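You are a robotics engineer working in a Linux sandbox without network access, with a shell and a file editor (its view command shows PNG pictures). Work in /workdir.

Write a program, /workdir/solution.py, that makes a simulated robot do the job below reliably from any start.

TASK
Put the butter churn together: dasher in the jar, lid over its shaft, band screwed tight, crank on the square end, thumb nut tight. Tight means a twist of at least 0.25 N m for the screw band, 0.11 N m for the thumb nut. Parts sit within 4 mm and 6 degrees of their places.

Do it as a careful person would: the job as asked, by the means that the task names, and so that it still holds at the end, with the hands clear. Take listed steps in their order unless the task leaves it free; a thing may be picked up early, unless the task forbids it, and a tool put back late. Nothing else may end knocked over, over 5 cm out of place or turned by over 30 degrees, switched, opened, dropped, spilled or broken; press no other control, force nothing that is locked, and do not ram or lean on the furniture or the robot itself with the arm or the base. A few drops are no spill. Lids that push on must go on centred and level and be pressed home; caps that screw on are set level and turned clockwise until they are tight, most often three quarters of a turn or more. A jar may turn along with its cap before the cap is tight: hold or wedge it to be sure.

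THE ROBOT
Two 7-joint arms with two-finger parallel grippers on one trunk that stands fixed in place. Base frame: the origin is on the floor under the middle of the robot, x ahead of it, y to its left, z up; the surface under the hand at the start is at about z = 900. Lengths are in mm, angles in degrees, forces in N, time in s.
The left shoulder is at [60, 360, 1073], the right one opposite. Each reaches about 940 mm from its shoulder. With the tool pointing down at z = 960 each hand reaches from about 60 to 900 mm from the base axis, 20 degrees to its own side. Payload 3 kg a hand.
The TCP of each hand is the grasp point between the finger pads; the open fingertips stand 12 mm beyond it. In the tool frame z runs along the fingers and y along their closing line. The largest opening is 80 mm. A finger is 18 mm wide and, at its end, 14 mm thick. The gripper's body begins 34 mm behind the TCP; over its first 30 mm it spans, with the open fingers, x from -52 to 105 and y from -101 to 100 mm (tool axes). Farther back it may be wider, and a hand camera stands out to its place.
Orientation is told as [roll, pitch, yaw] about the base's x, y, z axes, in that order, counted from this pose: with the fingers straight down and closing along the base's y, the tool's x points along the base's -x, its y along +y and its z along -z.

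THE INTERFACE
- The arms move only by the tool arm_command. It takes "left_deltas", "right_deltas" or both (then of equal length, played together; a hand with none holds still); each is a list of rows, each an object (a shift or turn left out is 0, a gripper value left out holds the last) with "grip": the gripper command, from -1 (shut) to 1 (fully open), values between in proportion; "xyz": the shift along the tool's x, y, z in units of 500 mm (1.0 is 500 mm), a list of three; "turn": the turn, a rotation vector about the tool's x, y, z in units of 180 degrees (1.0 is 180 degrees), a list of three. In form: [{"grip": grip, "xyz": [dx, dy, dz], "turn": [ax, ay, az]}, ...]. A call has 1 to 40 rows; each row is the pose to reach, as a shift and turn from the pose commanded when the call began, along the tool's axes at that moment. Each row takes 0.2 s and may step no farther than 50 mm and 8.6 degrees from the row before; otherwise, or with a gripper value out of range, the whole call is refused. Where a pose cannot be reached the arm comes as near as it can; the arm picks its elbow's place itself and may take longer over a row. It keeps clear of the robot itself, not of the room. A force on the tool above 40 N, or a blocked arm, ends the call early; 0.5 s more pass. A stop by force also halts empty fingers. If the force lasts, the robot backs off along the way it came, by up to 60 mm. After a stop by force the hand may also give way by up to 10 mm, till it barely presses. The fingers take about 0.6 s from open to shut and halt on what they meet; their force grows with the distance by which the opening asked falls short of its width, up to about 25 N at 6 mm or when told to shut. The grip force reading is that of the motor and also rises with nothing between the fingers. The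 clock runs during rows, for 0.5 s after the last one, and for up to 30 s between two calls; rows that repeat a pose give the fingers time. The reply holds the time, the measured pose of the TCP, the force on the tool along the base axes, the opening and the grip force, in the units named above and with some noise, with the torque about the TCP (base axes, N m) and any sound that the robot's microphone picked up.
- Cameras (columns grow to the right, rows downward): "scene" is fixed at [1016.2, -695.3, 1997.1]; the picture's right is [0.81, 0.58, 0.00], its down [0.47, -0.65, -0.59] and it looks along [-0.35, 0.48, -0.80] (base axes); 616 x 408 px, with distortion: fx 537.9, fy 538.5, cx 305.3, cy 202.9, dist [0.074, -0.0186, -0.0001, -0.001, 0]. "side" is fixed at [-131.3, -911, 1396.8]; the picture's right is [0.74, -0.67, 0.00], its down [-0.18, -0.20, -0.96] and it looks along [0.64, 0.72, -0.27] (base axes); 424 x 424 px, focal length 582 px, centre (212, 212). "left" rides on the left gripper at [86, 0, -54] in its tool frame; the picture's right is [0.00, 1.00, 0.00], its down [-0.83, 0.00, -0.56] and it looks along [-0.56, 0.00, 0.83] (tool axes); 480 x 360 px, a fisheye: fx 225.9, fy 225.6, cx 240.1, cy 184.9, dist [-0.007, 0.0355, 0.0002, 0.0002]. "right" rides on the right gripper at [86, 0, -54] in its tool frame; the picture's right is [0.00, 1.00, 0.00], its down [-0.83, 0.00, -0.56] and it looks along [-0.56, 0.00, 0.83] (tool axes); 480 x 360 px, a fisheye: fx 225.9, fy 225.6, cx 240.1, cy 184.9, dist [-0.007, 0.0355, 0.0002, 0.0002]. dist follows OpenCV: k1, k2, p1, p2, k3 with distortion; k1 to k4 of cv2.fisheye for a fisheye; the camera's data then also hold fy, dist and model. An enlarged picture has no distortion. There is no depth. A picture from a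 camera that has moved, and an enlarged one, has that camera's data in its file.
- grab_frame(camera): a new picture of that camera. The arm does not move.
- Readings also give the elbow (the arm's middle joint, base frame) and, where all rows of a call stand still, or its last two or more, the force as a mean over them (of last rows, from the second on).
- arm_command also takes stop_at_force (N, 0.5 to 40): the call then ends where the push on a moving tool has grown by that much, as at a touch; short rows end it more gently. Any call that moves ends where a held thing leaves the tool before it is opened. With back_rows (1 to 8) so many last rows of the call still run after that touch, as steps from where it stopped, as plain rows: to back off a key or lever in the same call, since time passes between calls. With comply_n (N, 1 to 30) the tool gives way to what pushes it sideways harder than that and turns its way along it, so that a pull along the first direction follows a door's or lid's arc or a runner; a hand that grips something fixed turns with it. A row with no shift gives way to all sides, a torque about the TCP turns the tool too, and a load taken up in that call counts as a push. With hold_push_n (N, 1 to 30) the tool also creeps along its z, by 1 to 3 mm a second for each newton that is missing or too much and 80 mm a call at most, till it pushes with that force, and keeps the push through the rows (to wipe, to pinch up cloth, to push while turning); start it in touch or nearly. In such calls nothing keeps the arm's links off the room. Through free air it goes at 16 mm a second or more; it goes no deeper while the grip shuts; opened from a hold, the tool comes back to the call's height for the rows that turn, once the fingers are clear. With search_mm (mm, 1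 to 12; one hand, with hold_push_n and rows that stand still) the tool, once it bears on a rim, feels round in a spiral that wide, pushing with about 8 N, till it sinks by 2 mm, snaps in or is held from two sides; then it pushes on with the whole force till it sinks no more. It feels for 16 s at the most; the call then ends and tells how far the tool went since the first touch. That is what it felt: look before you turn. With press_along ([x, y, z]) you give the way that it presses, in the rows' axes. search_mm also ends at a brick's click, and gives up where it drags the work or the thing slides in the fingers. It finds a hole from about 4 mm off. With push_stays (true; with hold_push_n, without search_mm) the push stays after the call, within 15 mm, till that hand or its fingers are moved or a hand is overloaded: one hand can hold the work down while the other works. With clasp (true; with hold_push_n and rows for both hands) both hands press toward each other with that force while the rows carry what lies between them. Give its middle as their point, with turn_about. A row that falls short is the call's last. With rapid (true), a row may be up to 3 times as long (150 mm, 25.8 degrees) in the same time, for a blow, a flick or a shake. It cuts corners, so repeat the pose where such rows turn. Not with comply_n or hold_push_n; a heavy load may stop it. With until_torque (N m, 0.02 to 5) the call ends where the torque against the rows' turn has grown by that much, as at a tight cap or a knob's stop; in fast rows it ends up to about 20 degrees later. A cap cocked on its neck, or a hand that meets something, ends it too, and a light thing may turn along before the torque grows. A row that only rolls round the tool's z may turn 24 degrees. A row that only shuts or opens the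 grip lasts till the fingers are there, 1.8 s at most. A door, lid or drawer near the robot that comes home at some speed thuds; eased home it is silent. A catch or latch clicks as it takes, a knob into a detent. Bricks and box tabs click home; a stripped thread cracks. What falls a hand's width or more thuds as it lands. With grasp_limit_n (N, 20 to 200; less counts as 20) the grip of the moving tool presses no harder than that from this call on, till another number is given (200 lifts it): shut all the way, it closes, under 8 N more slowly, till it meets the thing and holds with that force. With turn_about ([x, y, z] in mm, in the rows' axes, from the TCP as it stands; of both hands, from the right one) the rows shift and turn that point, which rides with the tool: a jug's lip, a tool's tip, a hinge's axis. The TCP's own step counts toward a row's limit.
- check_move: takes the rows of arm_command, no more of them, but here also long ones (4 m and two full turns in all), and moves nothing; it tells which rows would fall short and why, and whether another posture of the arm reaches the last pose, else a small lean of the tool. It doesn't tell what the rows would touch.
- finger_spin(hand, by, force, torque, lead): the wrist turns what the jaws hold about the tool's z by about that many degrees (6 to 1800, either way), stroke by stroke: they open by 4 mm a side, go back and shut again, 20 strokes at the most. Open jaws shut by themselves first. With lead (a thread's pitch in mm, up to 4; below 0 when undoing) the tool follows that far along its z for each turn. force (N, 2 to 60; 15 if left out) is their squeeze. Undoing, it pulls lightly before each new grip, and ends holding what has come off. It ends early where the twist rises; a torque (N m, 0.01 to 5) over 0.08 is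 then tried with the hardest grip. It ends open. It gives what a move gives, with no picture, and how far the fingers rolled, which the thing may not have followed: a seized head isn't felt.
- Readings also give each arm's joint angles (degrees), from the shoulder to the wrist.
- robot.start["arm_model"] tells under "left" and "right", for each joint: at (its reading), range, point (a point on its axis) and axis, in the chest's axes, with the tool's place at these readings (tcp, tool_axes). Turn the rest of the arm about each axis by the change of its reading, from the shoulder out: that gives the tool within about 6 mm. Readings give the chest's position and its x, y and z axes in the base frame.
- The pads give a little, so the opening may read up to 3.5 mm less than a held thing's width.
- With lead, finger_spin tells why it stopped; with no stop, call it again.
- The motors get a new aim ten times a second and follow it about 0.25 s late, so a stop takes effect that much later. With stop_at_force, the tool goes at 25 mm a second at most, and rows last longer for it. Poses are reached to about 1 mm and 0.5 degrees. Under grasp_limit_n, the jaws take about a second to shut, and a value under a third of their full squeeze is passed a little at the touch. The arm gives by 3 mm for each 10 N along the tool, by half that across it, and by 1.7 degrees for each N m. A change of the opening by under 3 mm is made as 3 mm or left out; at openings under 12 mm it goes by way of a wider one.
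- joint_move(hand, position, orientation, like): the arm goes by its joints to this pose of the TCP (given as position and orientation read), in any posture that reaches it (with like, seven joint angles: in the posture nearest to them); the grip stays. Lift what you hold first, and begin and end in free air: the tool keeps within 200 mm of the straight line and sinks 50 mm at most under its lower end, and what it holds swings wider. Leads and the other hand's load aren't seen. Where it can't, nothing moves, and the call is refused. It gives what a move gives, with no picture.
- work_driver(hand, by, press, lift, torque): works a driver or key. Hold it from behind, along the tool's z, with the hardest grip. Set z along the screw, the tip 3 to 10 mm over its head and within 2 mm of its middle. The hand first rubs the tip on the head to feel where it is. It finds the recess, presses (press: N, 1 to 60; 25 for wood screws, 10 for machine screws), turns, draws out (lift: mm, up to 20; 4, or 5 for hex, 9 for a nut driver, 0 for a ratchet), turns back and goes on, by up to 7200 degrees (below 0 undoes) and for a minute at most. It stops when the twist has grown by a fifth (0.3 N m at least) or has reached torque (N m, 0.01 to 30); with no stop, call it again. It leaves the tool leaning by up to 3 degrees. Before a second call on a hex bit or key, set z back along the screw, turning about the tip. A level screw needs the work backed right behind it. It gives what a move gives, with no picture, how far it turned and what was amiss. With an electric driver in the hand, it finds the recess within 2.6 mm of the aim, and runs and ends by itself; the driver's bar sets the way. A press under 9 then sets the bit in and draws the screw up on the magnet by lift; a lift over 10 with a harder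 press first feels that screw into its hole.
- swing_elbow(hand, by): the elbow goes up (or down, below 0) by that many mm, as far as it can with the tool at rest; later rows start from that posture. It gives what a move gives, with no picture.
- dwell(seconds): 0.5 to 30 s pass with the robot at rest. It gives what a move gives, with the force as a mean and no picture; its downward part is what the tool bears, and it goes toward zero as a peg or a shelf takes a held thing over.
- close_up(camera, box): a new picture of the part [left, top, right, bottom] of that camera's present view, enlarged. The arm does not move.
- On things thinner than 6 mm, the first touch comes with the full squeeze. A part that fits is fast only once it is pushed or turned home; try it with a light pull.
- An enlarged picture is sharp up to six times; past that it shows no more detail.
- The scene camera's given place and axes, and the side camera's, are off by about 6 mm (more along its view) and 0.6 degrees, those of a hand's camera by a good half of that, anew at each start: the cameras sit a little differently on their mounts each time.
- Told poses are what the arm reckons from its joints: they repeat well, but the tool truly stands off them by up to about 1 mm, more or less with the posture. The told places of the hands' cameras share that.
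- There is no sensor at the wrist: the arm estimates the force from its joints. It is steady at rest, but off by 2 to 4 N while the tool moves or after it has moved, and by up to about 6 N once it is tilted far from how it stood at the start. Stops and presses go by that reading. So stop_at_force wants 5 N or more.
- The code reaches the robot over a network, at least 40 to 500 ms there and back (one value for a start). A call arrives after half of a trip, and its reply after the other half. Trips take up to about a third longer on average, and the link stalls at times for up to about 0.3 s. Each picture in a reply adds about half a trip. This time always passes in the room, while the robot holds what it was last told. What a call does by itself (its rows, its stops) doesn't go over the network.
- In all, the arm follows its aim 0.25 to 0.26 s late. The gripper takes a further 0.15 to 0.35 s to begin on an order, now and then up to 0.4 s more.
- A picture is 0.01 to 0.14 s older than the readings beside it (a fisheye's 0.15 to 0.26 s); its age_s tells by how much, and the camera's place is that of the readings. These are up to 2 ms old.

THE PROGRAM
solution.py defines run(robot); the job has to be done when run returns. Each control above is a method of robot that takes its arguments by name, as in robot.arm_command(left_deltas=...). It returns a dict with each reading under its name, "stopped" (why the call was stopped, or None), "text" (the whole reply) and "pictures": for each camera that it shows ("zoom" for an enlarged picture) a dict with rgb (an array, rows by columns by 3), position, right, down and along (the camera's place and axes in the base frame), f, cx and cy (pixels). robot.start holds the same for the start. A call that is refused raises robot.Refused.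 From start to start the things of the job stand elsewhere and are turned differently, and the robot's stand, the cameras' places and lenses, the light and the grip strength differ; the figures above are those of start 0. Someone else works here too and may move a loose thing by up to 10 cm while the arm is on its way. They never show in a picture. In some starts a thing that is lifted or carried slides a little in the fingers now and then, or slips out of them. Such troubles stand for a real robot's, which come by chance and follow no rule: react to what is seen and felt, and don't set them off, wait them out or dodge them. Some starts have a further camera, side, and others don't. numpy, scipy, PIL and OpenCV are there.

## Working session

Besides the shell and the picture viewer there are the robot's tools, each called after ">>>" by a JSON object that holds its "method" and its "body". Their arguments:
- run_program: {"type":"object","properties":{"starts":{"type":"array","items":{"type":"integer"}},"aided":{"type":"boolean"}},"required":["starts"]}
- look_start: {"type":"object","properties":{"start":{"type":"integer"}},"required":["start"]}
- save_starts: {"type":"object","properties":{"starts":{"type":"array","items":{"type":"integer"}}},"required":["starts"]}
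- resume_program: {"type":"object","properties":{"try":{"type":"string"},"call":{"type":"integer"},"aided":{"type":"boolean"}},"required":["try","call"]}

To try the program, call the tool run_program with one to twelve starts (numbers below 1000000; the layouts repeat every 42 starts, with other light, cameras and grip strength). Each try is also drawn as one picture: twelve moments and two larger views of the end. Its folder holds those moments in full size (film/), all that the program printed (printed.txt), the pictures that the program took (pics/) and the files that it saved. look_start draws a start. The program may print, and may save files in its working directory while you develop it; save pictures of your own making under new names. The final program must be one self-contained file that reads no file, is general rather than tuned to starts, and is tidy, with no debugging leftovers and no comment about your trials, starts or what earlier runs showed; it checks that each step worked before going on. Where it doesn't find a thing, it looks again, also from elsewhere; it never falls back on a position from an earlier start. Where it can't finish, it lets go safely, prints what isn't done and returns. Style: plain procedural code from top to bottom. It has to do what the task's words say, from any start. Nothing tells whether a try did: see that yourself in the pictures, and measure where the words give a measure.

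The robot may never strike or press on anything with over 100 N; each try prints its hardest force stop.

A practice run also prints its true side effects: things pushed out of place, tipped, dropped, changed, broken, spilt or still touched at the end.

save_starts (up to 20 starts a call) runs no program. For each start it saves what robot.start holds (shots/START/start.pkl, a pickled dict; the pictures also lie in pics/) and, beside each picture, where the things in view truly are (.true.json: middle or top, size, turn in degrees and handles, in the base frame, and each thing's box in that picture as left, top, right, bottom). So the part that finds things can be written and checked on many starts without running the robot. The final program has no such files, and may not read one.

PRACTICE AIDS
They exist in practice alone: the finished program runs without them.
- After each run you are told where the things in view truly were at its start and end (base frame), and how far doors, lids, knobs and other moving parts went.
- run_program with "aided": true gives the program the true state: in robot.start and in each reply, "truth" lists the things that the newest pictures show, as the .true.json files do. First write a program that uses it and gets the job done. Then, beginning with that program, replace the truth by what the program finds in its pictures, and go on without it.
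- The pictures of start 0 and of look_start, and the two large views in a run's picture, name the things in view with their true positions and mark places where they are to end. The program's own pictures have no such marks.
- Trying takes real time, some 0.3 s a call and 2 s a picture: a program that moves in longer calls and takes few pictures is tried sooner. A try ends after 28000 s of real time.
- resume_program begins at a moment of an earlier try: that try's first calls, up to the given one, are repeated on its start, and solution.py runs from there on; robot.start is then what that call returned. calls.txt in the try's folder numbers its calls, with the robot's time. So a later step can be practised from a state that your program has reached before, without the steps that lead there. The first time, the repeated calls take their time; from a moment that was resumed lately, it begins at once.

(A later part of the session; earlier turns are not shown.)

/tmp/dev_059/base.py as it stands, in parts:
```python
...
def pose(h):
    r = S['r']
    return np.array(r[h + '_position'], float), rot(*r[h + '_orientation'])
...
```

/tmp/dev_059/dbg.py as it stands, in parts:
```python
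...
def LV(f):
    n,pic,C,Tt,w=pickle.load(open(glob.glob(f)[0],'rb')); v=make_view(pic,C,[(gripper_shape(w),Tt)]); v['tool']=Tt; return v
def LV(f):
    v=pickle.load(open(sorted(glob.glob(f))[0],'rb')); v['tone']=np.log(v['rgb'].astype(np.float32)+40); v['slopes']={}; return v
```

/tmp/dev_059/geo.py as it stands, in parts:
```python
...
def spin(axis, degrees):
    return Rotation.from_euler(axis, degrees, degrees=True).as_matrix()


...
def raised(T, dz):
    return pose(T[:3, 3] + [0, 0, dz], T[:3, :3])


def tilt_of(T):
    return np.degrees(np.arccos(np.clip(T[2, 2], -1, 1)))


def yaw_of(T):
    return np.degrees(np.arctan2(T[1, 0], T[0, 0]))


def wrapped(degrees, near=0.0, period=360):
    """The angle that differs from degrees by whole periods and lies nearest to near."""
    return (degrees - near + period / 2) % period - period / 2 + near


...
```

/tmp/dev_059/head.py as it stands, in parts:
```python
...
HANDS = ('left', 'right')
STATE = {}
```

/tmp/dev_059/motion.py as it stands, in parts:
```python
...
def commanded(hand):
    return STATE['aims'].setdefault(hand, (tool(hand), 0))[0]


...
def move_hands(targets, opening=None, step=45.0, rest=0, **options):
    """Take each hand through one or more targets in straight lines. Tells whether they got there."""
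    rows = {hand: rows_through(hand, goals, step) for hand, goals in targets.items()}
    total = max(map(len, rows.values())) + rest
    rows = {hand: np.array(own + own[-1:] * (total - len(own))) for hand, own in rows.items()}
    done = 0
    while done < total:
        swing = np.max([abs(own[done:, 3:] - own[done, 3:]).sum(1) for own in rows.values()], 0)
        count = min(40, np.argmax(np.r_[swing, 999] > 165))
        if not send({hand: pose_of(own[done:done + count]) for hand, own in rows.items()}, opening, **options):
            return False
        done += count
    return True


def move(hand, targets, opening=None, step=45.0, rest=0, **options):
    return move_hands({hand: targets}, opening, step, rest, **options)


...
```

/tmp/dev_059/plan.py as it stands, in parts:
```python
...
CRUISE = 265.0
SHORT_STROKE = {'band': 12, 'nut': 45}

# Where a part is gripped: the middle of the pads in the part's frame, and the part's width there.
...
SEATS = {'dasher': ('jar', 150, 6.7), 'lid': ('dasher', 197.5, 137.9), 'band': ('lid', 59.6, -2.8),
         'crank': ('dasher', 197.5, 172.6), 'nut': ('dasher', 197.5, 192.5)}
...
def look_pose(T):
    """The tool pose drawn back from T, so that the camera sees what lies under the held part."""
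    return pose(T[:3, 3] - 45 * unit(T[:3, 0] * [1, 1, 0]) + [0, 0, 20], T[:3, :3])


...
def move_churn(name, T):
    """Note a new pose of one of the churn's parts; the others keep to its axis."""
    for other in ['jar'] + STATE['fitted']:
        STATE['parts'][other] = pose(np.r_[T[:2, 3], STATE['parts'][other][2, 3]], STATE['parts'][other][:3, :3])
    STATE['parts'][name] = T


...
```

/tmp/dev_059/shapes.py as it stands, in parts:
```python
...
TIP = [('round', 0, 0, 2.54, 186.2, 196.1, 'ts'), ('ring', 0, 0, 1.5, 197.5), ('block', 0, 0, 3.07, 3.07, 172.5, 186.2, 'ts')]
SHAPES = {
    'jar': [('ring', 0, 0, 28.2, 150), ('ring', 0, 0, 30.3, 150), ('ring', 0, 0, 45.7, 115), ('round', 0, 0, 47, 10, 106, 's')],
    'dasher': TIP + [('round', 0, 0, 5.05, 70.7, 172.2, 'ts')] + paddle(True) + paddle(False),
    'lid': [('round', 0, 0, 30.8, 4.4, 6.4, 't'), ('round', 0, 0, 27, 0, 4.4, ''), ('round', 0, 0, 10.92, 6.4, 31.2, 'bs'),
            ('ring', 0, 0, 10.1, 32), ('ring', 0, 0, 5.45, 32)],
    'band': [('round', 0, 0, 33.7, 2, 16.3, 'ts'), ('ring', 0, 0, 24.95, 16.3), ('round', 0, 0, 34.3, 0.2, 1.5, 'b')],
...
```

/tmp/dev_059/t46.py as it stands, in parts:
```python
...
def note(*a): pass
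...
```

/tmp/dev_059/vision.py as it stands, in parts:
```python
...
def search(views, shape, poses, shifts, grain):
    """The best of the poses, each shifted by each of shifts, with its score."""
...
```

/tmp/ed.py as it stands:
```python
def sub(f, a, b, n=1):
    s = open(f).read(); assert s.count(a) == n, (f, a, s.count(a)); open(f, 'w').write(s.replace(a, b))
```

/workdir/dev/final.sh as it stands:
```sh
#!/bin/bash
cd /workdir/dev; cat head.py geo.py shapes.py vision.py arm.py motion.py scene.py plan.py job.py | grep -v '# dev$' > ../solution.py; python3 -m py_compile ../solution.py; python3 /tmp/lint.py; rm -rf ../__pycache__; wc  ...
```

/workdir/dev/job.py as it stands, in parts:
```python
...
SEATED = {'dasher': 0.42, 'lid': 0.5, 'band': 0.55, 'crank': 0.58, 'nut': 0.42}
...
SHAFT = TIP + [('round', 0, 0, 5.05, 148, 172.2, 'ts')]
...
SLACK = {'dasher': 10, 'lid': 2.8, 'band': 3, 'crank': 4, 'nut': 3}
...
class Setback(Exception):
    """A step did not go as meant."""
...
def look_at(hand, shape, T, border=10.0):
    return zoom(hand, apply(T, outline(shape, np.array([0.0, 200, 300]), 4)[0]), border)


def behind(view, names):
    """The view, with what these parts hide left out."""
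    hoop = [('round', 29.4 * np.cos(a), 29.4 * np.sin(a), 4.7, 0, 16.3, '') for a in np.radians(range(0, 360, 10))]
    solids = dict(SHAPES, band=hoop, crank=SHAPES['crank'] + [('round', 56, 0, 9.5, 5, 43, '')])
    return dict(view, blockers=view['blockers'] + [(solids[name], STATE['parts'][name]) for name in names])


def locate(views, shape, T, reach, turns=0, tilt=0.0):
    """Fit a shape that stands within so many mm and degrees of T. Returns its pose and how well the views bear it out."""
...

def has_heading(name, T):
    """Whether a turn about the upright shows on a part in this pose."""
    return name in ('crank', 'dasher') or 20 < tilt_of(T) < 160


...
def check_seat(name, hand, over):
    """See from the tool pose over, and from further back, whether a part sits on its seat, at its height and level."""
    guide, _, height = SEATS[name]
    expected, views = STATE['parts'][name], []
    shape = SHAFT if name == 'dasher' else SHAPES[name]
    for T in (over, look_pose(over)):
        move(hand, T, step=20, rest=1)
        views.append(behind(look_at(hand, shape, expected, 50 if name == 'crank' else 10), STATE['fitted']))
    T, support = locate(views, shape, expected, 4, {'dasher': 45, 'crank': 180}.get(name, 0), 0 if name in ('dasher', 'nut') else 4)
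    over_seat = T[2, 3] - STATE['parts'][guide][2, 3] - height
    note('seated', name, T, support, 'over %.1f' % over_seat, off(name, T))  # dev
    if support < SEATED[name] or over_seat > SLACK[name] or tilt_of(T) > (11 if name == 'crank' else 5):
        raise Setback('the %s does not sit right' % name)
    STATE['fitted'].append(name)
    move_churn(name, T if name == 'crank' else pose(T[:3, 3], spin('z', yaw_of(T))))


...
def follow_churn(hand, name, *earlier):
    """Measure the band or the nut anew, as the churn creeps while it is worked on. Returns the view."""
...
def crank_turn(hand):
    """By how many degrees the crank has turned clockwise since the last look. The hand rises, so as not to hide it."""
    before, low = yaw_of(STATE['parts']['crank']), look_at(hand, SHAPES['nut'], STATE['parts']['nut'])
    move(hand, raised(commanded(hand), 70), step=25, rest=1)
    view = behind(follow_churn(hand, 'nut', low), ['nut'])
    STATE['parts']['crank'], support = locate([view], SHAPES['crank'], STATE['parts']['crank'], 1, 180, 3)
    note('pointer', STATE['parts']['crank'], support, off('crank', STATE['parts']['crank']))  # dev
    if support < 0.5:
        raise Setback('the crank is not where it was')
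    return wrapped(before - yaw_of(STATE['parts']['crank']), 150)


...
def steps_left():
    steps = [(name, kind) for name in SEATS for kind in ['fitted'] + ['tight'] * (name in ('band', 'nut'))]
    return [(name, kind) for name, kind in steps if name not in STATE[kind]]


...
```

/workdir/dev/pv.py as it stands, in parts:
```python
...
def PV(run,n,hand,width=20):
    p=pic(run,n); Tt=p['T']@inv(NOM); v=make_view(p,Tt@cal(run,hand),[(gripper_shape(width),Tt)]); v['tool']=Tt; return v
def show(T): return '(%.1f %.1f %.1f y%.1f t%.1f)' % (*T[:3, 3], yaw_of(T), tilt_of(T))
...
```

View /workdir/v/a.png

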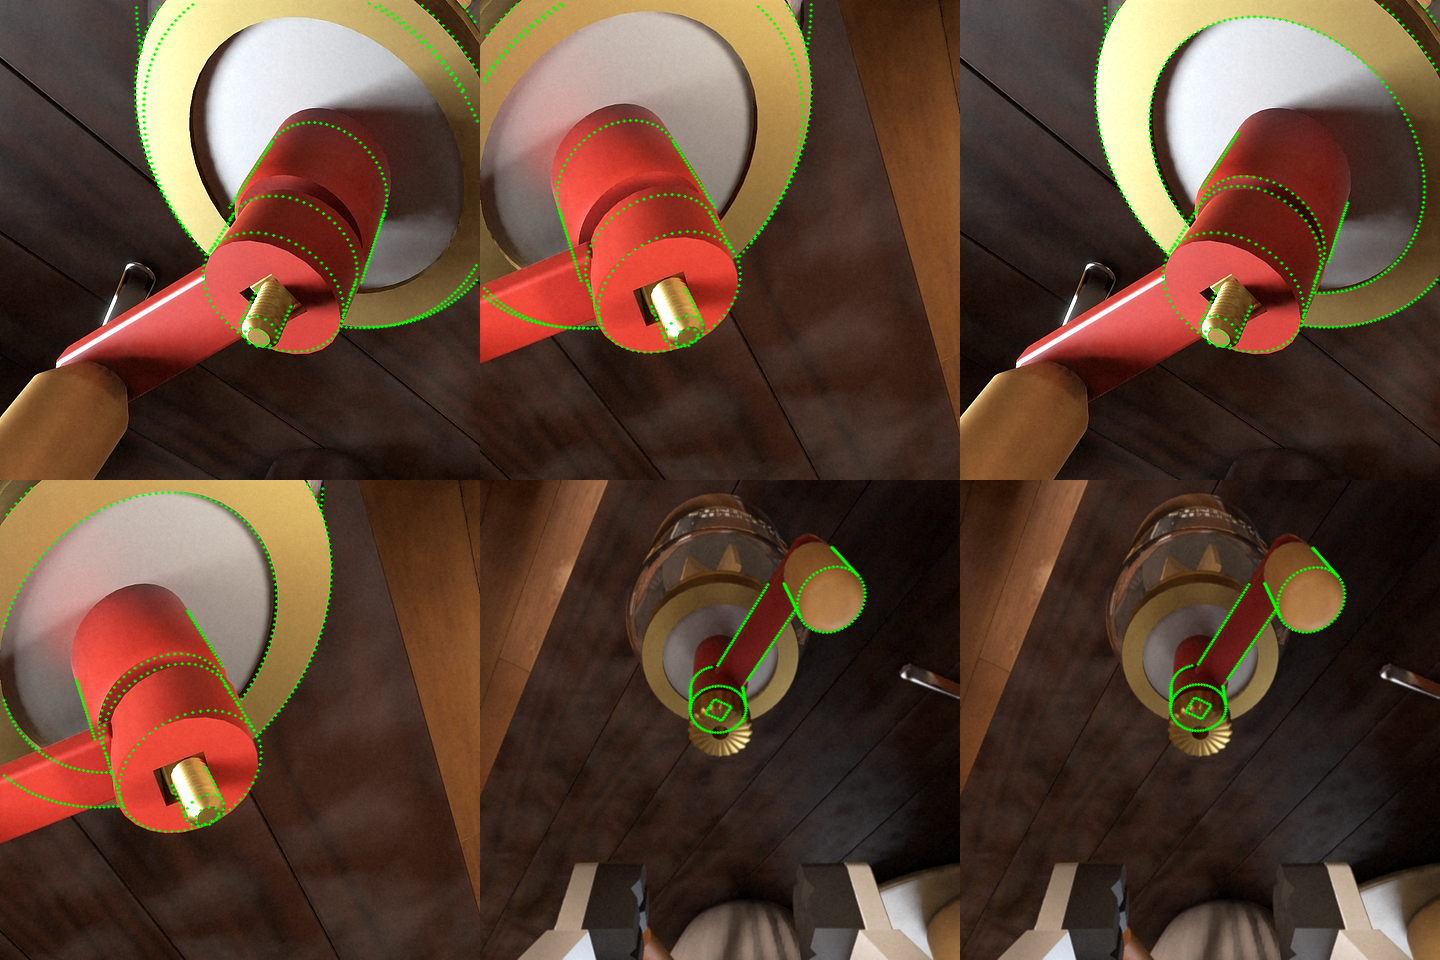

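```bash
cd /workdir/dev; cat > t65.py <<'E'
exec(open('pv.py').read())
import re
BL=[('line',[(s*a,b,z) if ax else (b,s*a,z) for a,z in [(25.3,65),(19.8,70.7),(6,70.7)]]) for ax in (0,1) for s in (1,-1) for b in (2.45,-2.45)]
variants={'shaft':SHAFT,'full':SHAPES['dasher'],'tops':TIP+[('round',0,0,5.05,70.7,172.2,'ts')]+BL}
def test(tag,vs,exp):
    out=[]
    for k,sh in variants.items():
        T,s=locate(vs,sh,exp,4,45,0); out.append('%s %s %.2f'%(k,show(T),s))
    print(tag,' | '.join(out),flush=True)
for hand in HANDS:
    vs=[PV('059_start203',n,hand,32) for n in (69,71)]
    c=(vs[0]['tool']@pose([0,0,3]))[:3,3]
    for dz in (-2,0,2): test('203 '+hand,vs,pose([c[0],c[1],907.5+dz],spin('z',-35)))
for f in sorted(glob.glob('/workdir/runs/05[3-8]_start*/log.txt')):
    for l in open(f):
        m=re.search(r' v(\d+) seated dasher',l)
        if m:
            n=int(m[1]); vs=[LV(f[:-7]+'v%03d_*.pkl'%k) for k in (n-1,n)]
            test(f[14:-8],vs,vs[0]['parts']['dasher'])
E
python3 t65.py
```

```text
cal left 0.8889343 [-1.6  -0.88 -2.3 ]
203 left shaft (732.8 0.5 906.1 y-31.6 t0.0) 0.75 | full (732.9 0.5 908.5 y-29.9 t0.0) 0.85 | tops (732.8 0.5 908.2 y-29.9 t0.0) 0.87
203 left shaft (732.7 0.6 908.0 y-31.6 t0.0) 0.81 | full (732.9 0.5 909.0 y-29.9 t0.0) 0.85 | tops (732.8 0.5 908.7 y-29.9 t0.0) 0.86
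203 left shaft (732.7 0.6 908.4 y-31.6 t0.0) 0.79 | full (732.9 0.5 909.3 y-29.9 t0.0) 0.85 | tops (732.9 0.5 909.2 y-29.9 t0.0) 0.85
cal right 0.86951154 [ 1.76 -0.33 -3.01]
203 right shaft (731.2 2.1 905.4 y-34.5 t0.0) 0.73 | full (731.4 1.8 906.4 y-30.2 t0.0) 0.87 | tops (731.4 1.9 906.5 y-30.1 t0.0) 0.84
203 right shaft (731.2 2.1 906.5 y-30.8 t0.0) 0.76 | full (731.4 1.8 906.9 y-30.2 t0.0) 0.85 | tops (731.4 1.9 907.3 y-30.1 t0.0) 0.82
203 right shaft (731.3 1.9 908.8 y-29.6 t0.0) 0.65 | full (731.4 1.8 907.6 y-30.2 t0.0) 0.85 | tops (731.4 1.8 907.6 y-30.1 t0.0) 0.81
053_start103 shaft (571.9 3.7 907.0 y68.8 t0.2) 0.85 | full (572.8 4.1 906.3 y65.3 t0.2) 0.86 | tops (572.6 4.0 906.6 y65.6 t0.2) 0.86
053_start58 shaft (718.8 -53.6 907.3 y17.9 t0.1) 0.64 | full (719.1 -54.4 906.8 y19.9 t0.1) 0.90 | tops (719.1 -54.4 906.9 y19.9 t0.1) 0.89
053_start63 shaft (609.6 12.6 908.4 y63.4 t0.1) 0.77 | full (610.5 13.2 907.8 y63.3 t0.1) 0.76 | tops (610.4 13.1 907.9 y64.9 t0.1) 0.76
053_start66 shaft (582.3 160.2 910.3 y16.8 t0.4) 0.75 | full (583.0 160.9 910.9 y14.8 t0.4) 0.69 | tops (583.0 160.9 911.0 y14.5 t0.4) 0.73
053_start69 shaft (709.6 0.6 907.1 y20.8 t0.1) 0.57 | full (709.3 -0.3 907.2 y34.4 t0.1) 0.73 | tops (709.3 -0.3 907.2 y34.5 t0.1) 0.65
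053_start71 shaft (693.4 52.9 907.4 y44.9 t0.1) 0.82 | full (693.8 53.1 908.0 y45.4 t0.1) 0.84 | tops (693.7 53.0 907.9 y45.2 t0.1) 0.83
053_start84 shaft (663.6 -10.6 907.4 y178.6 t0.1) 0.79 | full (663.5 -10.4 907.6 y-178.0 t0.1) 0.79 | tops (663.5 -10.4 907.6 y-178.0 t0.1) 0.80
053_start85 shaft (686.9 -35.9 907.3 y0.9 t0.1) 0.66 | full (686.3 -35.7 907.0 y5.1 t0.1) 0.70 | tops (686.5 -35.7 907.3 y5.0 t0.1) 0.66
053_start86 shaft (753.5 26.4 907.7 y12.2 t0.2) 0.77 | full (753.6 26.6 908.3 y14.5 t0.2) 0.74 | tops (753.6 26.5 907.7 y14.8 t0.2) 0.74
053_start87 shaft (508.9 198.2 907.8 y36.9 t0.1) 0.84 | full (508.9 198.2 907.8 y35.3 t0.1) 0.90 | tops (508.9 198.2 907.9 y35.2 t0.1) 0.90
053_start88 shaft (734.7 -99.6 907.0 y11.6 t0.1) 0.50 | full (733.1 -100.2 907.8 y-5.3 t0.1) 0.74 | tops (733.1 -100.3 907.3 y-5.2 t0.1) 0.63
053_start90 shaft (669.6 -39.8 907.4 y-3.8 t0.1) 0.84 | full (669.6 -39.8 906.9 y-5.0 t0.1) 0.87 | tops (669.5 -39.8 907.3 y-6.0 t0.1) 0.85
057_start66 shaft (583.0 224.4 907.4 y17.0 t0.1) 0.80 | full (583.2 224.6 906.8 y14.7 t0.1) 0.85 | tops (583.1 224.5 907.2 y14.9 t0.1) 0.83
057_start90 shaft (705.2 21.8 907.0 y-2.2 t0.3) 0.77 | full (705.0 21.8 907.1 y0.6 t0.3) 0.80 | tops (705.2 21.7 907.3 y-0.2 t0.3) 0.81
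058_start37 shaft (698.2 -33.5 907.5 y55.9 t0.2) 0.82 | full (698.6 -33.6 908.3 y55.0 t0.2) 0.84 | tops (698.5 -33.6 908.0 y54.9 t0.2) 0.82
058_start39 shaft (727.1 109.4 908.1 y4.8 t0.2) 0.76 | full (726.6 109.6 907.4 y5.1 t0.2) 0.81 | tops (726.7 109.6 907.6 y5.5 t0.2) 0.78
058_start40 shaft (689.1 142.5 907.3 y6.6 t0.1) 0.66 | full (688.8 142.4 907.5 y5.3 t0.1) 0.68 | tops (688.9 142.4 907.5 y5.4 t0.1) 0.65
058_start86 shaft (754.2 26.0 911.5 y25.4 t0.1) 0.71 | full (754.4 26.2 911.4 y19.8 t0.1) 0.74 | tops (754.2 26.1 910.5 y19.5 t0.1) 0.73
```

```bash
cd /workdir/dev; cat > t66.py <<'E'
import glob,re,pickle,numpy as np
for f in sorted(glob.glob('/workdir/runs/05[2-8]_start*/log.txt')):
    L=open(f).read()
    def zs(p): return [float(x) for x in re.findall(p+r' \([-\d.]+ [-\d.]+ ([\d.]+)',L)]
    b=zs('follow band'); n=zs('follow nut'); 
    pc=re.findall(r'pointer \([-\d.]+ [-\d.]+ ([\d.]+) y[-\d.]+ t([\d.]+)\) ([\d.]+)',L)
    if not b or not n: continue
    print(f[14:-8],'jar',zs('see churn')[::2],'das',zs('seated dasher'),zs('see dasher')[3:],'lid',zs('seated lid'),zs('see lid')[-1:],'band',zs('seated band'),b[2],b[-3:],'crank',zs('seated crank'),pc[0],pc[-1],'nut',zs('seated nut'),n[2],n[-1])
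E
python3 t66.py | sed "s/[][',]//g"
```

```text
052_start103 jar 900.4 900.9 900.5 900.2 das 910.5 911.2 911.4 911.9 911.8 911.9 911.5 911.8 910.7 910.2 908.3 907.5 lid 1045.4 1045.2 band 1041.6 1043.3 1039.8 1038.5 1038.1 crank 1080.1 (1080.5 7.0 0.88) (1080.1 1.2 0.80) nut 1098.5 1099.0 1093.9
052_start28 jar 901.1 900.0 899.7 das 907.7 907.6 907.7 907.6 907.4 907.8 908.7 lid 1045.5 1045.5 band 1042.5 1042.4 1037.4 1037.8 1037.7 crank 1080.8 (1081.2 6.6 0.86) (1081.0 0.6 0.74) nut 1099.2 1099.1 1093.9
052_start52 jar 901.6 900.4 898.2 das 907.9 909.0 909.3 907.6 907.6 906.5 906.5 lid 1046.7 1045.5 band 1041.3 1043.3 1038.6 1038.4 1038.2 crank 1080.7 (1080.9 4.8 0.76) (1082.1 0.5 0.74) nut 1098.4 1100.4 1095.3
052_start59 jar 900.4 901.2 900.7 das 908.5 908.0 907.9 907.6 908.0 907.8 908.1 lid 1046.3 1047.3 band 1043.4 1042.5 1037.3 1037.4 1037.4 crank 1080.2 (1081.2 6.2 0.87) (1081.2 1.4 0.84) nut 1099.2 1099.0 1094.2
052_start63 jar 899.9 898.7 898.4 901.3 das 908.4 907.4 907.6 906.8 906.9 906.9 906.9 907.6 907.7 907.8 907.7 lid 1045.2 1045.1 band 1041.2 1041.8 1036.9 1036.9 1037.0 crank 1079.8 (1080.4 7.5 0.87) (1080.6 0.7 0.87) nut 1098.7 1098.7 1093.0
052_start64 jar 900.9 899.5 899.9 das 908.4 908.0 907.9 908.4 908.4 908.5 908.3 lid 1046.5 1046.3 band 1042.1 1042.5 1037.6 1037.4 1037.6 crank 1080.9 (1081.6 6.6 0.87) (1081.2 0.2 0.76) nut 1099.6 1099.5 1095.0
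052_start65 jar 901.7 900.8 900.7 das 907.6 907.5 907.8 907.8 907.9 906.5 906.6 lid 1045.5 1045.5 band 1042.1 1042.1 1037.3 1037.0 1037.0 crank 1080.4 (1080.2 3.3 0.82) (1080.3 1.0 0.68) nut 1100.0 1099.2 1094.4
052_start66 jar 901.0 900.9 901.0 das 907.6 907.4 907.6 908.2 908.4 907.8 907.6 lid 1045.3 1046.0 band 1042.7 1042.0 1037.3 1037.2 1037.4 crank 1081.6 (1081.5 5.3 0.72) (1080.9 1.1 0.74) nut 1098.9 1099.0 1093.7
052_start68 jar 900.3 899.1 901.1 das 907.4 907.7 907.5 906.9 906.8 907.6 907.2 lid 1045.7 1045.3 band 1041.9 1042.3 1037.1 1037.4 1036.5 crank 1080.6 (1080.8 5.7 0.89) (1080.5 0.7 0.80) nut 1098.9 1099.0 1094.4
052_start69 jar 900.0 900.0 901.1 das 907.2 907.1 907.0 907.6 907.6 907.7 908.4 lid 1045.9 1045.9 band 1042.3 1042.3 1037.1 1037.4 1037.6 crank 1081.2 (1081.1 4.5 0.81) (1080.9 0.6 0.81) nut 1099.4 1099.0 1094.9
052_start89 jar 900.1 899.2 900.1 das 906.3 905.9 905.8 907.6 907.8 907.5 907.5 lid 1045.8 1045.8 band 1042.8 1042.5 1037.6 1038.0 1037.0 crank 1081.4 (1081.5 5.8 0.88) (1080.7 1.1 0.86) nut 1099.8 1099.4 1093.9
053_start103 jar 900.5 900.3 901.8 das 907.0 907.2 907.7 908.3 908.7 909.0 908.9 lid 1046.4 1045.0 band 1041.0 1043.3 1038.3 1038.4 1038.2 crank 1081.6 (1081.1 3.7 0.75) (1079.9 1.5 0.78) nut 1100.7 1099.1 1094.5
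053_start58 jar 900.0 899.7 899.6 das 907.3 907.4 907.4 908.1 908.1 907.3 907.2 907.8 907.5 lid 1046.1 1045.6 band 1042.1 1042.5 1037.5 1037.4 1037.3 crank 1081.1 (1081.1 5.7 0.87) (1081.2 0.8 0.85) nut 1099.2 1099.6 1094.5
053_start63 jar 899.9 899.7 901.1 das 908.4 907.0 907.2 908.0 908.2 907.0 907.1 lid 1045.3 1045.2 band 1041.8 1042.2 1036.8 1036.8 1037.0 crank 1081.1 (1081.0 5.7 0.86) (1081.2 0.7 0.72) nut 1098.7 1098.8 1095.2
053_start66 jar 899.7 900.6 901.3 das 910.3 909.1 907.7 907.9 907.7 907.1 907.1 lid 1045.2 1046.2 band 1042.1 1042.3 1037.2 1037.2 1037.2 crank 1081.2 (1081.1 3.3 0.80) (1080.5 1.5 0.77) nut 1098.9 1098.8 1094.0
053_start69 jar 901.5 899.8 899.7 das 907.1 906.7 906.6 907.4 907.6 906.8 906.8 lid 1046.2 1045.8 band 1042.0 1042.4 1037.3 1037.0 1037.2 crank 1079.8 (1079.9 3.3 0.81) (1081.2 0.2 0.81) nut 1099.0 1098.9 1094.8
053_start71 jar 901.0 899.7 900.0 das 907.4 906.9 906.7 908.3 908.2 907.9 907.8 lid 1045.5 1045.4 band 1042.3 1042.2 1037.2 1037.4 1037.4 crank 1081.2 (1081.2 6.1 0.89) (1080.6 0.8 0.84) nut 1099.9 1099.9 1094.4
053_start84 jar 902.3 900.3 900.9 das 907.4 901.0 900.7 901.0 907.3 907.3 907.9 908.0 907.9 908.0 lid 1045.4 1045.9 band 1042.0 1041.7 1036.5 1036.6 1037.4 crank 1079.9 (1079.9 1.9 0.59) (1080.8 0.7 0.80) nut 1098.9 1098.9 1094.8
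053_start85 jar 901.0 899.5 899.5 das 907.3 907.0 906.9 907.8 908.1 907.4 907.0 lid 1046.1 1044.8 band 1041.6 1041.3 1036.6 1036.4 1036.8 crank 1081.3 (1081.2 5.7 0.82) (1079.7 0.5 0.84) nut 1098.6 1098.5 1093.3
053_start87 jar 900.6 899.9 899.1 das 907.8 907.3 907.3 907.4 907.4 906.2 906.9 lid 1045.7 1045.6 band 1042.2 1042.7 1037.7 1037.4 1037.5 crank 1081.1 (1081.0 3.1 0.81) (1080.9 0.5 0.76) nut 1098.8 1099.0 1094.6
053_start88 jar 900.8 900.0 899.5 das 907.0 907.4 907.5 907.3 907.3 907.1 907.4 lid 1045.4 1045.5 band 1042.2 1042.2 1036.8 1037.1 1037.5 crank 1079.3 (1079.1 2.2 0.78) (1080.6 0.9 0.88) nut 1098.6 1098.4 1094.1
053_start90 jar 900.7 902.3 903.4 das 907.4 907.4 907.4 908.2 908.2 907.7 907.8 lid 1045.3 1045.9 band 1042.4 1042.8 1037.8 1037.9 1037.5 crank 1081.0 (1081.2 0.1 0.58) (1080.7 0.6 0.79) nut 1099.3 1099.5 1095.2
057_start66 jar 900.8 899.2 898.9 899.4 900.9 900.3 901.8 901.9 das 907.4 908.1 908.6 908.1 908.0 907.2 907.4 lid 1045.2 1046.0 band 1043.0 1042.0 1037.3 1037.0 1037.1 crank 1081.6 (1081.2 6.5 0.76) (1080.7 1.1 0.76) nut 1099.2 1099.0 1093.7
057_start90 jar 901.7 901.2 901.1 899.8 898.0 898.6 898.5 898.8 das 907.0 907.1 907.1 907.8 907.9 906.9 907.3 lid 1046.5 1046.0 band 1042.5 1041.8 1037.1 1037.0 1036.8 crank 1079.8 (1080.4 5.5 0.87) (1080.3 0.5 0.89) nut 1099.1 1098.8 1094.3
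058_start37 jar 901.4 900.7 899.8 900.2 das 907.5 907.4 908.1 908.0 908.0 907.6 907.6 lid 1046.5 1045.9 band 1042.7 1043.0 1037.9 1037.9 1038.0 crank 1081.0 (1081.0 2.7 0.77) (1081.6 1.6 0.72) nut 1099.4 1099.8 1094.8
058_start39 jar 901.5 901.3 901.9 das 908.1 908.2 908.3 908.4 908.2 907.7 907.7 lid 1046.1 1045.6 band 1042.2 1042.6 1037.6 1037.8 1037.6 crank 1081.3 (1081.2 5.5 0.76) (1080.9 0.8 0.80) nut 1098.0 1099.2 1094.8
058_start40 jar 900.3 899.0 das 907.3 907.4 907.4 907.1 907.2 lid 1045.6 1045.3 band 1041.7 1042.3 1037.1 1037.2 1037.4 crank 1079.5 (1079.5 0.9 0.57) (1080.3 4.3 0.50) nut 1099.3 1098.7 1094.8
058_start86 jar 901.5 900.7 900.6 900.0 das 911.5 910.5 909.3 908.9 908.2 907.2 907.2 lid 1046.1 1046.5 band 1043.2 1042.9 1037.7 1037.9 1037.6 crank 1081.2 (1081.3 4.3 0.74) (1081.0 0.4 0.91) nut 1099.2 1099.6 1094.7
```

```bash
cd /workdir/dev; cat > t67.py <<'E'
exec(open('pv.py').read())
def centre(v,z):
    h,w=v['rgb'].shape[:2]; d=v['T'][:3,:3]@np.r_[(np.array([w,h])/2-v['c'])/v['f'],1]; return v['T'][:3,3]+d*(z-v['T'][2,3])/d[2]
run='059_start206'; hand='left'
pairs=[(315,317),(324,326),(332,334),(341,343),(350,352),(358,360),(367,369),(375,377),(384,386),(392,394),(400,403),(409,411),(417,420),(426,428),(434,436),(479,481),(523,525),(531,533),(540,542),(548,550),(594,596)]
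N=None
for a,b in pairs:
    vs=[PV(run,n,hand,33) for n in (a,b)]
    if N is None:
        c=centre(vs[0],1106); N=pose([c[0],c[1],1099.2]); 
    N,s=locate(vs,SHAPES['nut'],N,5); STATE.update(parts=dict(nut=N))
    v=behind(vs[1],['nut'])
    if a==315: C=locate([v],SHAPES['crank'],pose([N[0,3],N[1,3],1080.8],spin('y',4)),1,180,3)[0]
    C,s1=locate([v],SHAPES['crank'],pose([N[0,3],N[1,3],C[2,3]],C[:3,:3]),1,180,3)
    D,s2=locate([v],SHAPES['crank'],pose([N[0,3],N[1,3],1080.3],spin('y',3)),1,180,3)
    E,s3=locate([v],SHAPES['crank'],pose([N[0,3],N[1,3],1080.3],spin('y',3)),2,180,3)
    print(b,'nut',show(N),'%.2f'%s,'chain',show(C),'%.2f'%s1,'fresh',show(D),'%.2f'%s2,show(E),'%.2f'%s3,flush=True)
E
python3 t67.py
```

```text
cal left 0.8639405 [-0.37  1.56  1.48]
317 nut (647.7 47.5 1099.3 y0.0 t0.0) 0.76 chain (648.9 47.3 1081.1 y154.6 t7.6) 0.82 fresh (648.8 47.2 1080.7 y154.6 t7.4) 0.82 (648.8 47.2 1080.7 y154.6 t7.4) 0.82
326 nut (647.7 47.1 1099.0 y-0.0 t0.0) 0.76 chain (648.6 46.2 1081.1 y135.5 t8.4) 0.76 fresh (648.6 47.1 1080.7 y136.7 t6.5) 0.85 (648.6 47.0 1080.7 y136.7 t6.5) 0.85
334 nut (647.5 46.6 1098.8 y0.0 t0.0) 0.77 chain (648.4 46.3 1081.0 y133.2 t6.8) 0.85 fresh (648.3 46.4 1080.5 y133.2 t6.5) 0.85 (648.3 46.4 1080.5 y133.2 t6.5) 0.85
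343 nut (647.6 46.3 1098.1 y-0.0 t0.0) 0.77 chain (648.6 46.0 1080.8 y132.8 t6.9) 0.84 fresh (648.5 46.0 1080.5 y132.8 t6.7) 0.83 (648.5 46.0 1080.5 y132.8 t6.7) 0.83
352 nut (648.0 46.4 1097.7 y-0.0 t0.0) 0.73 chain (648.7 45.9 1080.8 y130.9 t7.1) 0.80 fresh (647.8 47.2 1080.5 y131.2 t5.1) 0.79 (647.8 47.2 1080.5 y131.2 t5.1) 0.79
360 nut (648.1 46.4 1097.3 y-0.0 t0.0) 0.76 chain (649.0 45.8 1080.8 y130.3 t7.1) 0.85 fresh (647.4 47.7 1079.9 y130.3 t3.9) 0.79 (647.4 47.8 1079.9 y130.3 t3.9) 0.79
369 nut (647.6 46.5 1097.1 y-0.0 t0.0) 0.80 chain (648.5 45.8 1080.6 y129.4 t7.2) 0.82 fresh (647.5 47.7 1080.0 y130.3 t4.7) 0.74 (647.5 47.7 1080.0 y130.3 t4.7) 0.74
377 nut (647.7 46.4 1096.9 y-0.0 t0.0) 0.78 chain (648.5 45.6 1080.7 y128.9 t7.0) 0.84 fresh (646.5 48.3 1080.5 y129.0 t3.4) 0.76 (646.5 48.3 1080.5 y129.0 t3.4) 0.76
386 nut (647.5 46.8 1097.0 y-0.0 t0.0) 0.80 chain (648.2 45.7 1080.8 y129.5 t7.3) 0.84 fresh (647.4 47.3 1079.8 y130.1 t5.0) 0.76 (647.4 47.3 1079.8 y130.1 t5.0) 0.76
394 nut (647.2 46.8 1096.6 y-0.0 t0.0) 0.80 chain (647.3 46.9 1081.0 y128.3 t7.1) 0.70 fresh (646.2 48.2 1080.5 y127.9 t3.9) 0.67 (646.2 48.2 1080.5 y127.9 t3.9) 0.67
403 nut (647.8 46.0 1095.5 y-0.0 t0.0) 0.81 chain (648.2 45.3 1080.9 y127.7 t6.1) 0.86 fresh (647.2 47.4 1080.6 y128.5 t3.4) 0.78 (647.2 47.4 1080.6 y128.5 t3.4) 0.78
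411 nut (648.0 45.8 1094.9 y-0.0 t0.0) 0.78 chain (647.4 46.4 1080.6 y126.9 t6.3) 0.72 fresh (648.1 45.0 1080.3 y126.5 t4.5) 0.80 (648.1 45.0 1080.3 y126.5 t4.5) 0.80
420 nut (648.5 47.0 1095.2 y-0.0 t0.0) 0.79 chain (648.9 45.9 1080.9 y125.1 t7.6) 0.71 fresh (648.6 45.8 1080.2 y124.4 t3.3) 0.82 (648.6 45.8 1080.2 y124.4 t3.3) 0.82
428 nut (648.5 46.6 1094.9 y-0.0 t0.0) 0.80 chain (648.7 46.1 1080.6 y123.7 t7.9) 0.64 fresh (647.6 47.7 1080.1 y123.3 t5.3) 0.61 (647.6 47.7 1080.1 y123.3 t5.3) 0.61
436 nut (649.4 46.7 1094.9 y-0.0 t0.0) 0.84 chain (648.9 45.0 1080.8 y90.6 t5.7) 0.49 fresh (648.2 46.4 1080.4 y90.9 t2.1) 0.85 (648.2 46.4 1080.4 y91.0 t2.1) 0.85
481 nut (649.5 46.2 1094.1 y-0.0 t0.0) 0.82 chain (649.0 45.9 1080.4 y91.8 t1.3) 0.77 fresh (648.3 46.3 1080.2 y91.3 t2.6) 0.89 (648.3 46.3 1080.2 y91.3 t2.5) 0.89
525 nut (649.6 46.2 1094.4 y-0.0 t0.0) 0.82 chain (648.5 46.5 1080.2 y91.6 t2.6) 0.90 fresh (648.4 46.4 1080.3 y91.3 t2.5) 0.89 (648.4 46.4 1080.3 y91.3 t2.5) 0.89
533 nut (650.0 46.5 1094.2 y-0.0 t0.0) 0.76 chain (650.2 46.7 1080.6 y-63.2 t1.1) 0.84 fresh (648.9 48.1 1080.6 y-63.4 t4.2) 0.75 (650.0 46.9 1080.9 y-63.3 t0.7) 0.85
542 nut (650.5 46.7 1094.1 y-0.0 t0.0) 0.78 chain (649.5 48.2 1080.8 y-119.1 t2.5) 0.82 fresh (651.0 46.8 1080.4 y-121.1 t0.4) 0.90 (651.0 46.8 1080.4 y-121.1 t0.4) 0.90
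550 nut (650.6 46.7 1094.2 y-0.0 t0.0) 0.77 chain (649.6 48.0 1080.8 y-129.7 t2.3) 0.82 fresh (650.9 46.8 1080.6 y-131.8 t0.3) 0.91 (650.9 46.8 1080.6 y-131.8 t0.3) 0.91
596 nut (650.3 45.8 1094.4 y-0.0 t0.0) 0.79 chain (650.7 45.7 1080.8 y-133.7 t0.8) 0.87 fresh (650.8 43.4 1080.3 y-134.8 t1.3) 0.79 (649.4 45.1 1080.3 y-132.3 t0.7) 0.78
```

```bash
cd /workdir/dev; cat /tmp/ed.py; cat > /tmp/e60.py <<'E'
exec(open('/tmp/ed.py').read())
import os; os.chdir('/workdir/dev')
sub('motion.py',"""        done += count
    return True""","""        done += count - (done + count < total)
    return True""")
sub('plan.py','''    """Note a new pose of one of the churn's parts; the others keep to its axis."""
    for other in ['jar'] + STATE['fitted']:
        STATE['parts'][other] = pose(np.r_[T[:2, 3], STATE['parts'][other][2, 3]], STATE['parts'][other][:3, :3])
    STATE['parts'][name] = T
''','''    """Note a new pose of one of the churn's parts; the others keep to its axis. Only a screwed part changes its height."""
    for other in ['jar'] + STATE['fitted']:
        P = STATE['parts'][other]
        height = T[2, 3] if other == name and name in SCREWED else P[2, 3]
        STATE['parts'][other] = pose(np.r_[T[:2, 3], height], (T if other == name else P)[:3, :3])
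''')
sub('plan.py',"""SHORT_STROKE = {'band': 12, 'nut': 45}
""","""SCREWED = ('band', 'nut')
SHORT_STROKE = {'band': 12, 'nut': 45}
""")
sub('job.py',"['tight'] * (name in ('band', 'nut'))","['tight'] * (name in SCREWED)")
sub('job.py','''    guide, _, height = SEATS[name]
    expected, views = STATE['parts'][name], []
    shape = SHAFT if name == 'dasher' else SHAPES[name]
    for T in (over, look_pose(over)):
        move(hand, T, step=20, rest=1)
        views.append(behind(look_at(hand, shape, expected, 50 if name == 'crank' else 10), STATE['fitted']))
    T, support = locate(views, shape, expected, 4, {'dasher': 45, 'crank': 180}.get(name, 0), 0 if name in ('dasher', 'nut') else 4)
    over_seat = T[2, 3] - STATE['parts'][guide][2, 3] - height
    note('seated', name, T, support, 'over %.1f' % over_seat, off(name, T))  # dev
    if support < SEATED[name] or over_seat > SLACK[name] or tilt_of(T) > (11 if name == 'crank' else 5):
        raise Setback('the %s does not sit right' % name)
    STATE['fitted'].append(name)
''','''    (guide, _, height), P, views = SEATS[name], STATE['parts'][name], []
    expected = pose(np.r_[P[:2, 3], STATE['parts'][guide][2, 3] + height], spin('z', yaw_of(P)))
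    framed = SHAFT if name == 'dasher' else SHAPES[name]
    for T in (over, look_pose(over)):
        move(hand, T, step=20, rest=1)
        views.append(behind(look_at(hand, framed, expected, 50 if name == 'crank' else 10), STATE['fitted']))
    if name == 'crank':
        T, support = find_crank(views, expected, 4)
    else:
        T, support = locate(views, SHAPES[name], expected, 4, 45 * (name == 'dasher'), 4 * (name in ('lid', 'band')))
    note('seated', name, T, support, 'over %.1f' % (T[2, 3] - expected[2, 3]), off(name, T))  # dev
    if support < SEATED[name] or T[2, 3] - expected[2, 3] > SLACK[name] or tilt_of(T) > (11 if name == 'crank' else 5):
        raise Setback('the %s does not sit right' % name)
    STATE['parts'][name] = expected
    STATE['fitted'].append(name)
''')
sub('job.py','''def has_heading(name, T):''','''def find_crank(views, near, reach):
    """The pose of the crank on the square end, and its support. It droops toward its knob until the nut presses on it."""
    found = [locate(views, SHAPES['crank'], pose(near[:3, 3], spin('y', droop)), reach, 180, 3) for droop in (1, 6)]
    return max(found, key=lambda f: f[1])


def has_heading(name, T):''')
sub('job.py','''    STATE['parts']['crank'], support = locate([view], SHAPES['crank'], STATE['parts']['crank'], 1, 180, 3)
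    note('pointer', STATE['parts']['crank'], support, off('crank', STATE['parts']['crank']))  # dev
    if support < 0.5:
        raise Setback('the crank is not where it was')
    return wrapped(before - yaw_of(STATE['parts']['crank']), 150)
''','''    T, support = find_crank([view], before, 2)
    note('pointer', T, support, off('crank', T))  # dev
    if support < 0.5:
        raise Setback('the crank is not where it was')
    STATE['parts']['crank'] = pose(before[:3, 3], T[:3, :3])
    return wrapped(yaw_of(before) - yaw_of(T), 150)
''')
sub('job.py','''    before, low = yaw_of(STATE['parts']['crank']), look_at(hand, SHAPES['nut'], STATE['parts']['nut'])
    move(hand, raised(commanded(hand), 70), step=25, rest=1)
    view = behind(follow_churn(hand, 'nut', low), ['nut'])
''','''    low = look_at(hand, SHAPES['nut'], STATE['parts']['nut'])
    move(hand, raised(commanded(hand), 70), step=25, rest=1)
    view = behind(follow_churn(hand, 'nut', low), ['nut'])
    before = STATE['parts']['crank']
''')
E
python3 /tmp/e60.py; grep -n "move_churn" job.py plan.py
```

```text
def sub(f, a, b, n=1):
    s = open(f).read(); assert s.count(a) == n, (f, a, s.count(a)); open(f, 'w').write(s.replace(a, b))
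job.py:113:    move_churn('jar', found['jar'][0])
job.py:155:    move_churn('jar', jar)
job.py:332:            move_churn(guide, T)
job.py:355:    move_churn(name, T if name == 'crank' else pose(T[:3, 3], spin('z', yaw_of(T))))
job.py:427:        move_churn('jar', nudged(STATE['parts']['jar'], gap(hold, tool(hand)) * [1, 1, 0, 0, 0, 0]))
job.py:492:    move_churn(name, T)
plan.py:275:def move_churn(name, T):
plan.py:317:            move_churn('jar', pose(place, jar[:3, :3]))
plan.py:320:            move_churn('jar', jar)
plan.py:322:        move_churn('jar', nudged(jar, np.r_[plan['shift'], 0, 0, 0]))
plan.py:324:        move_churn('jar', jar)
```

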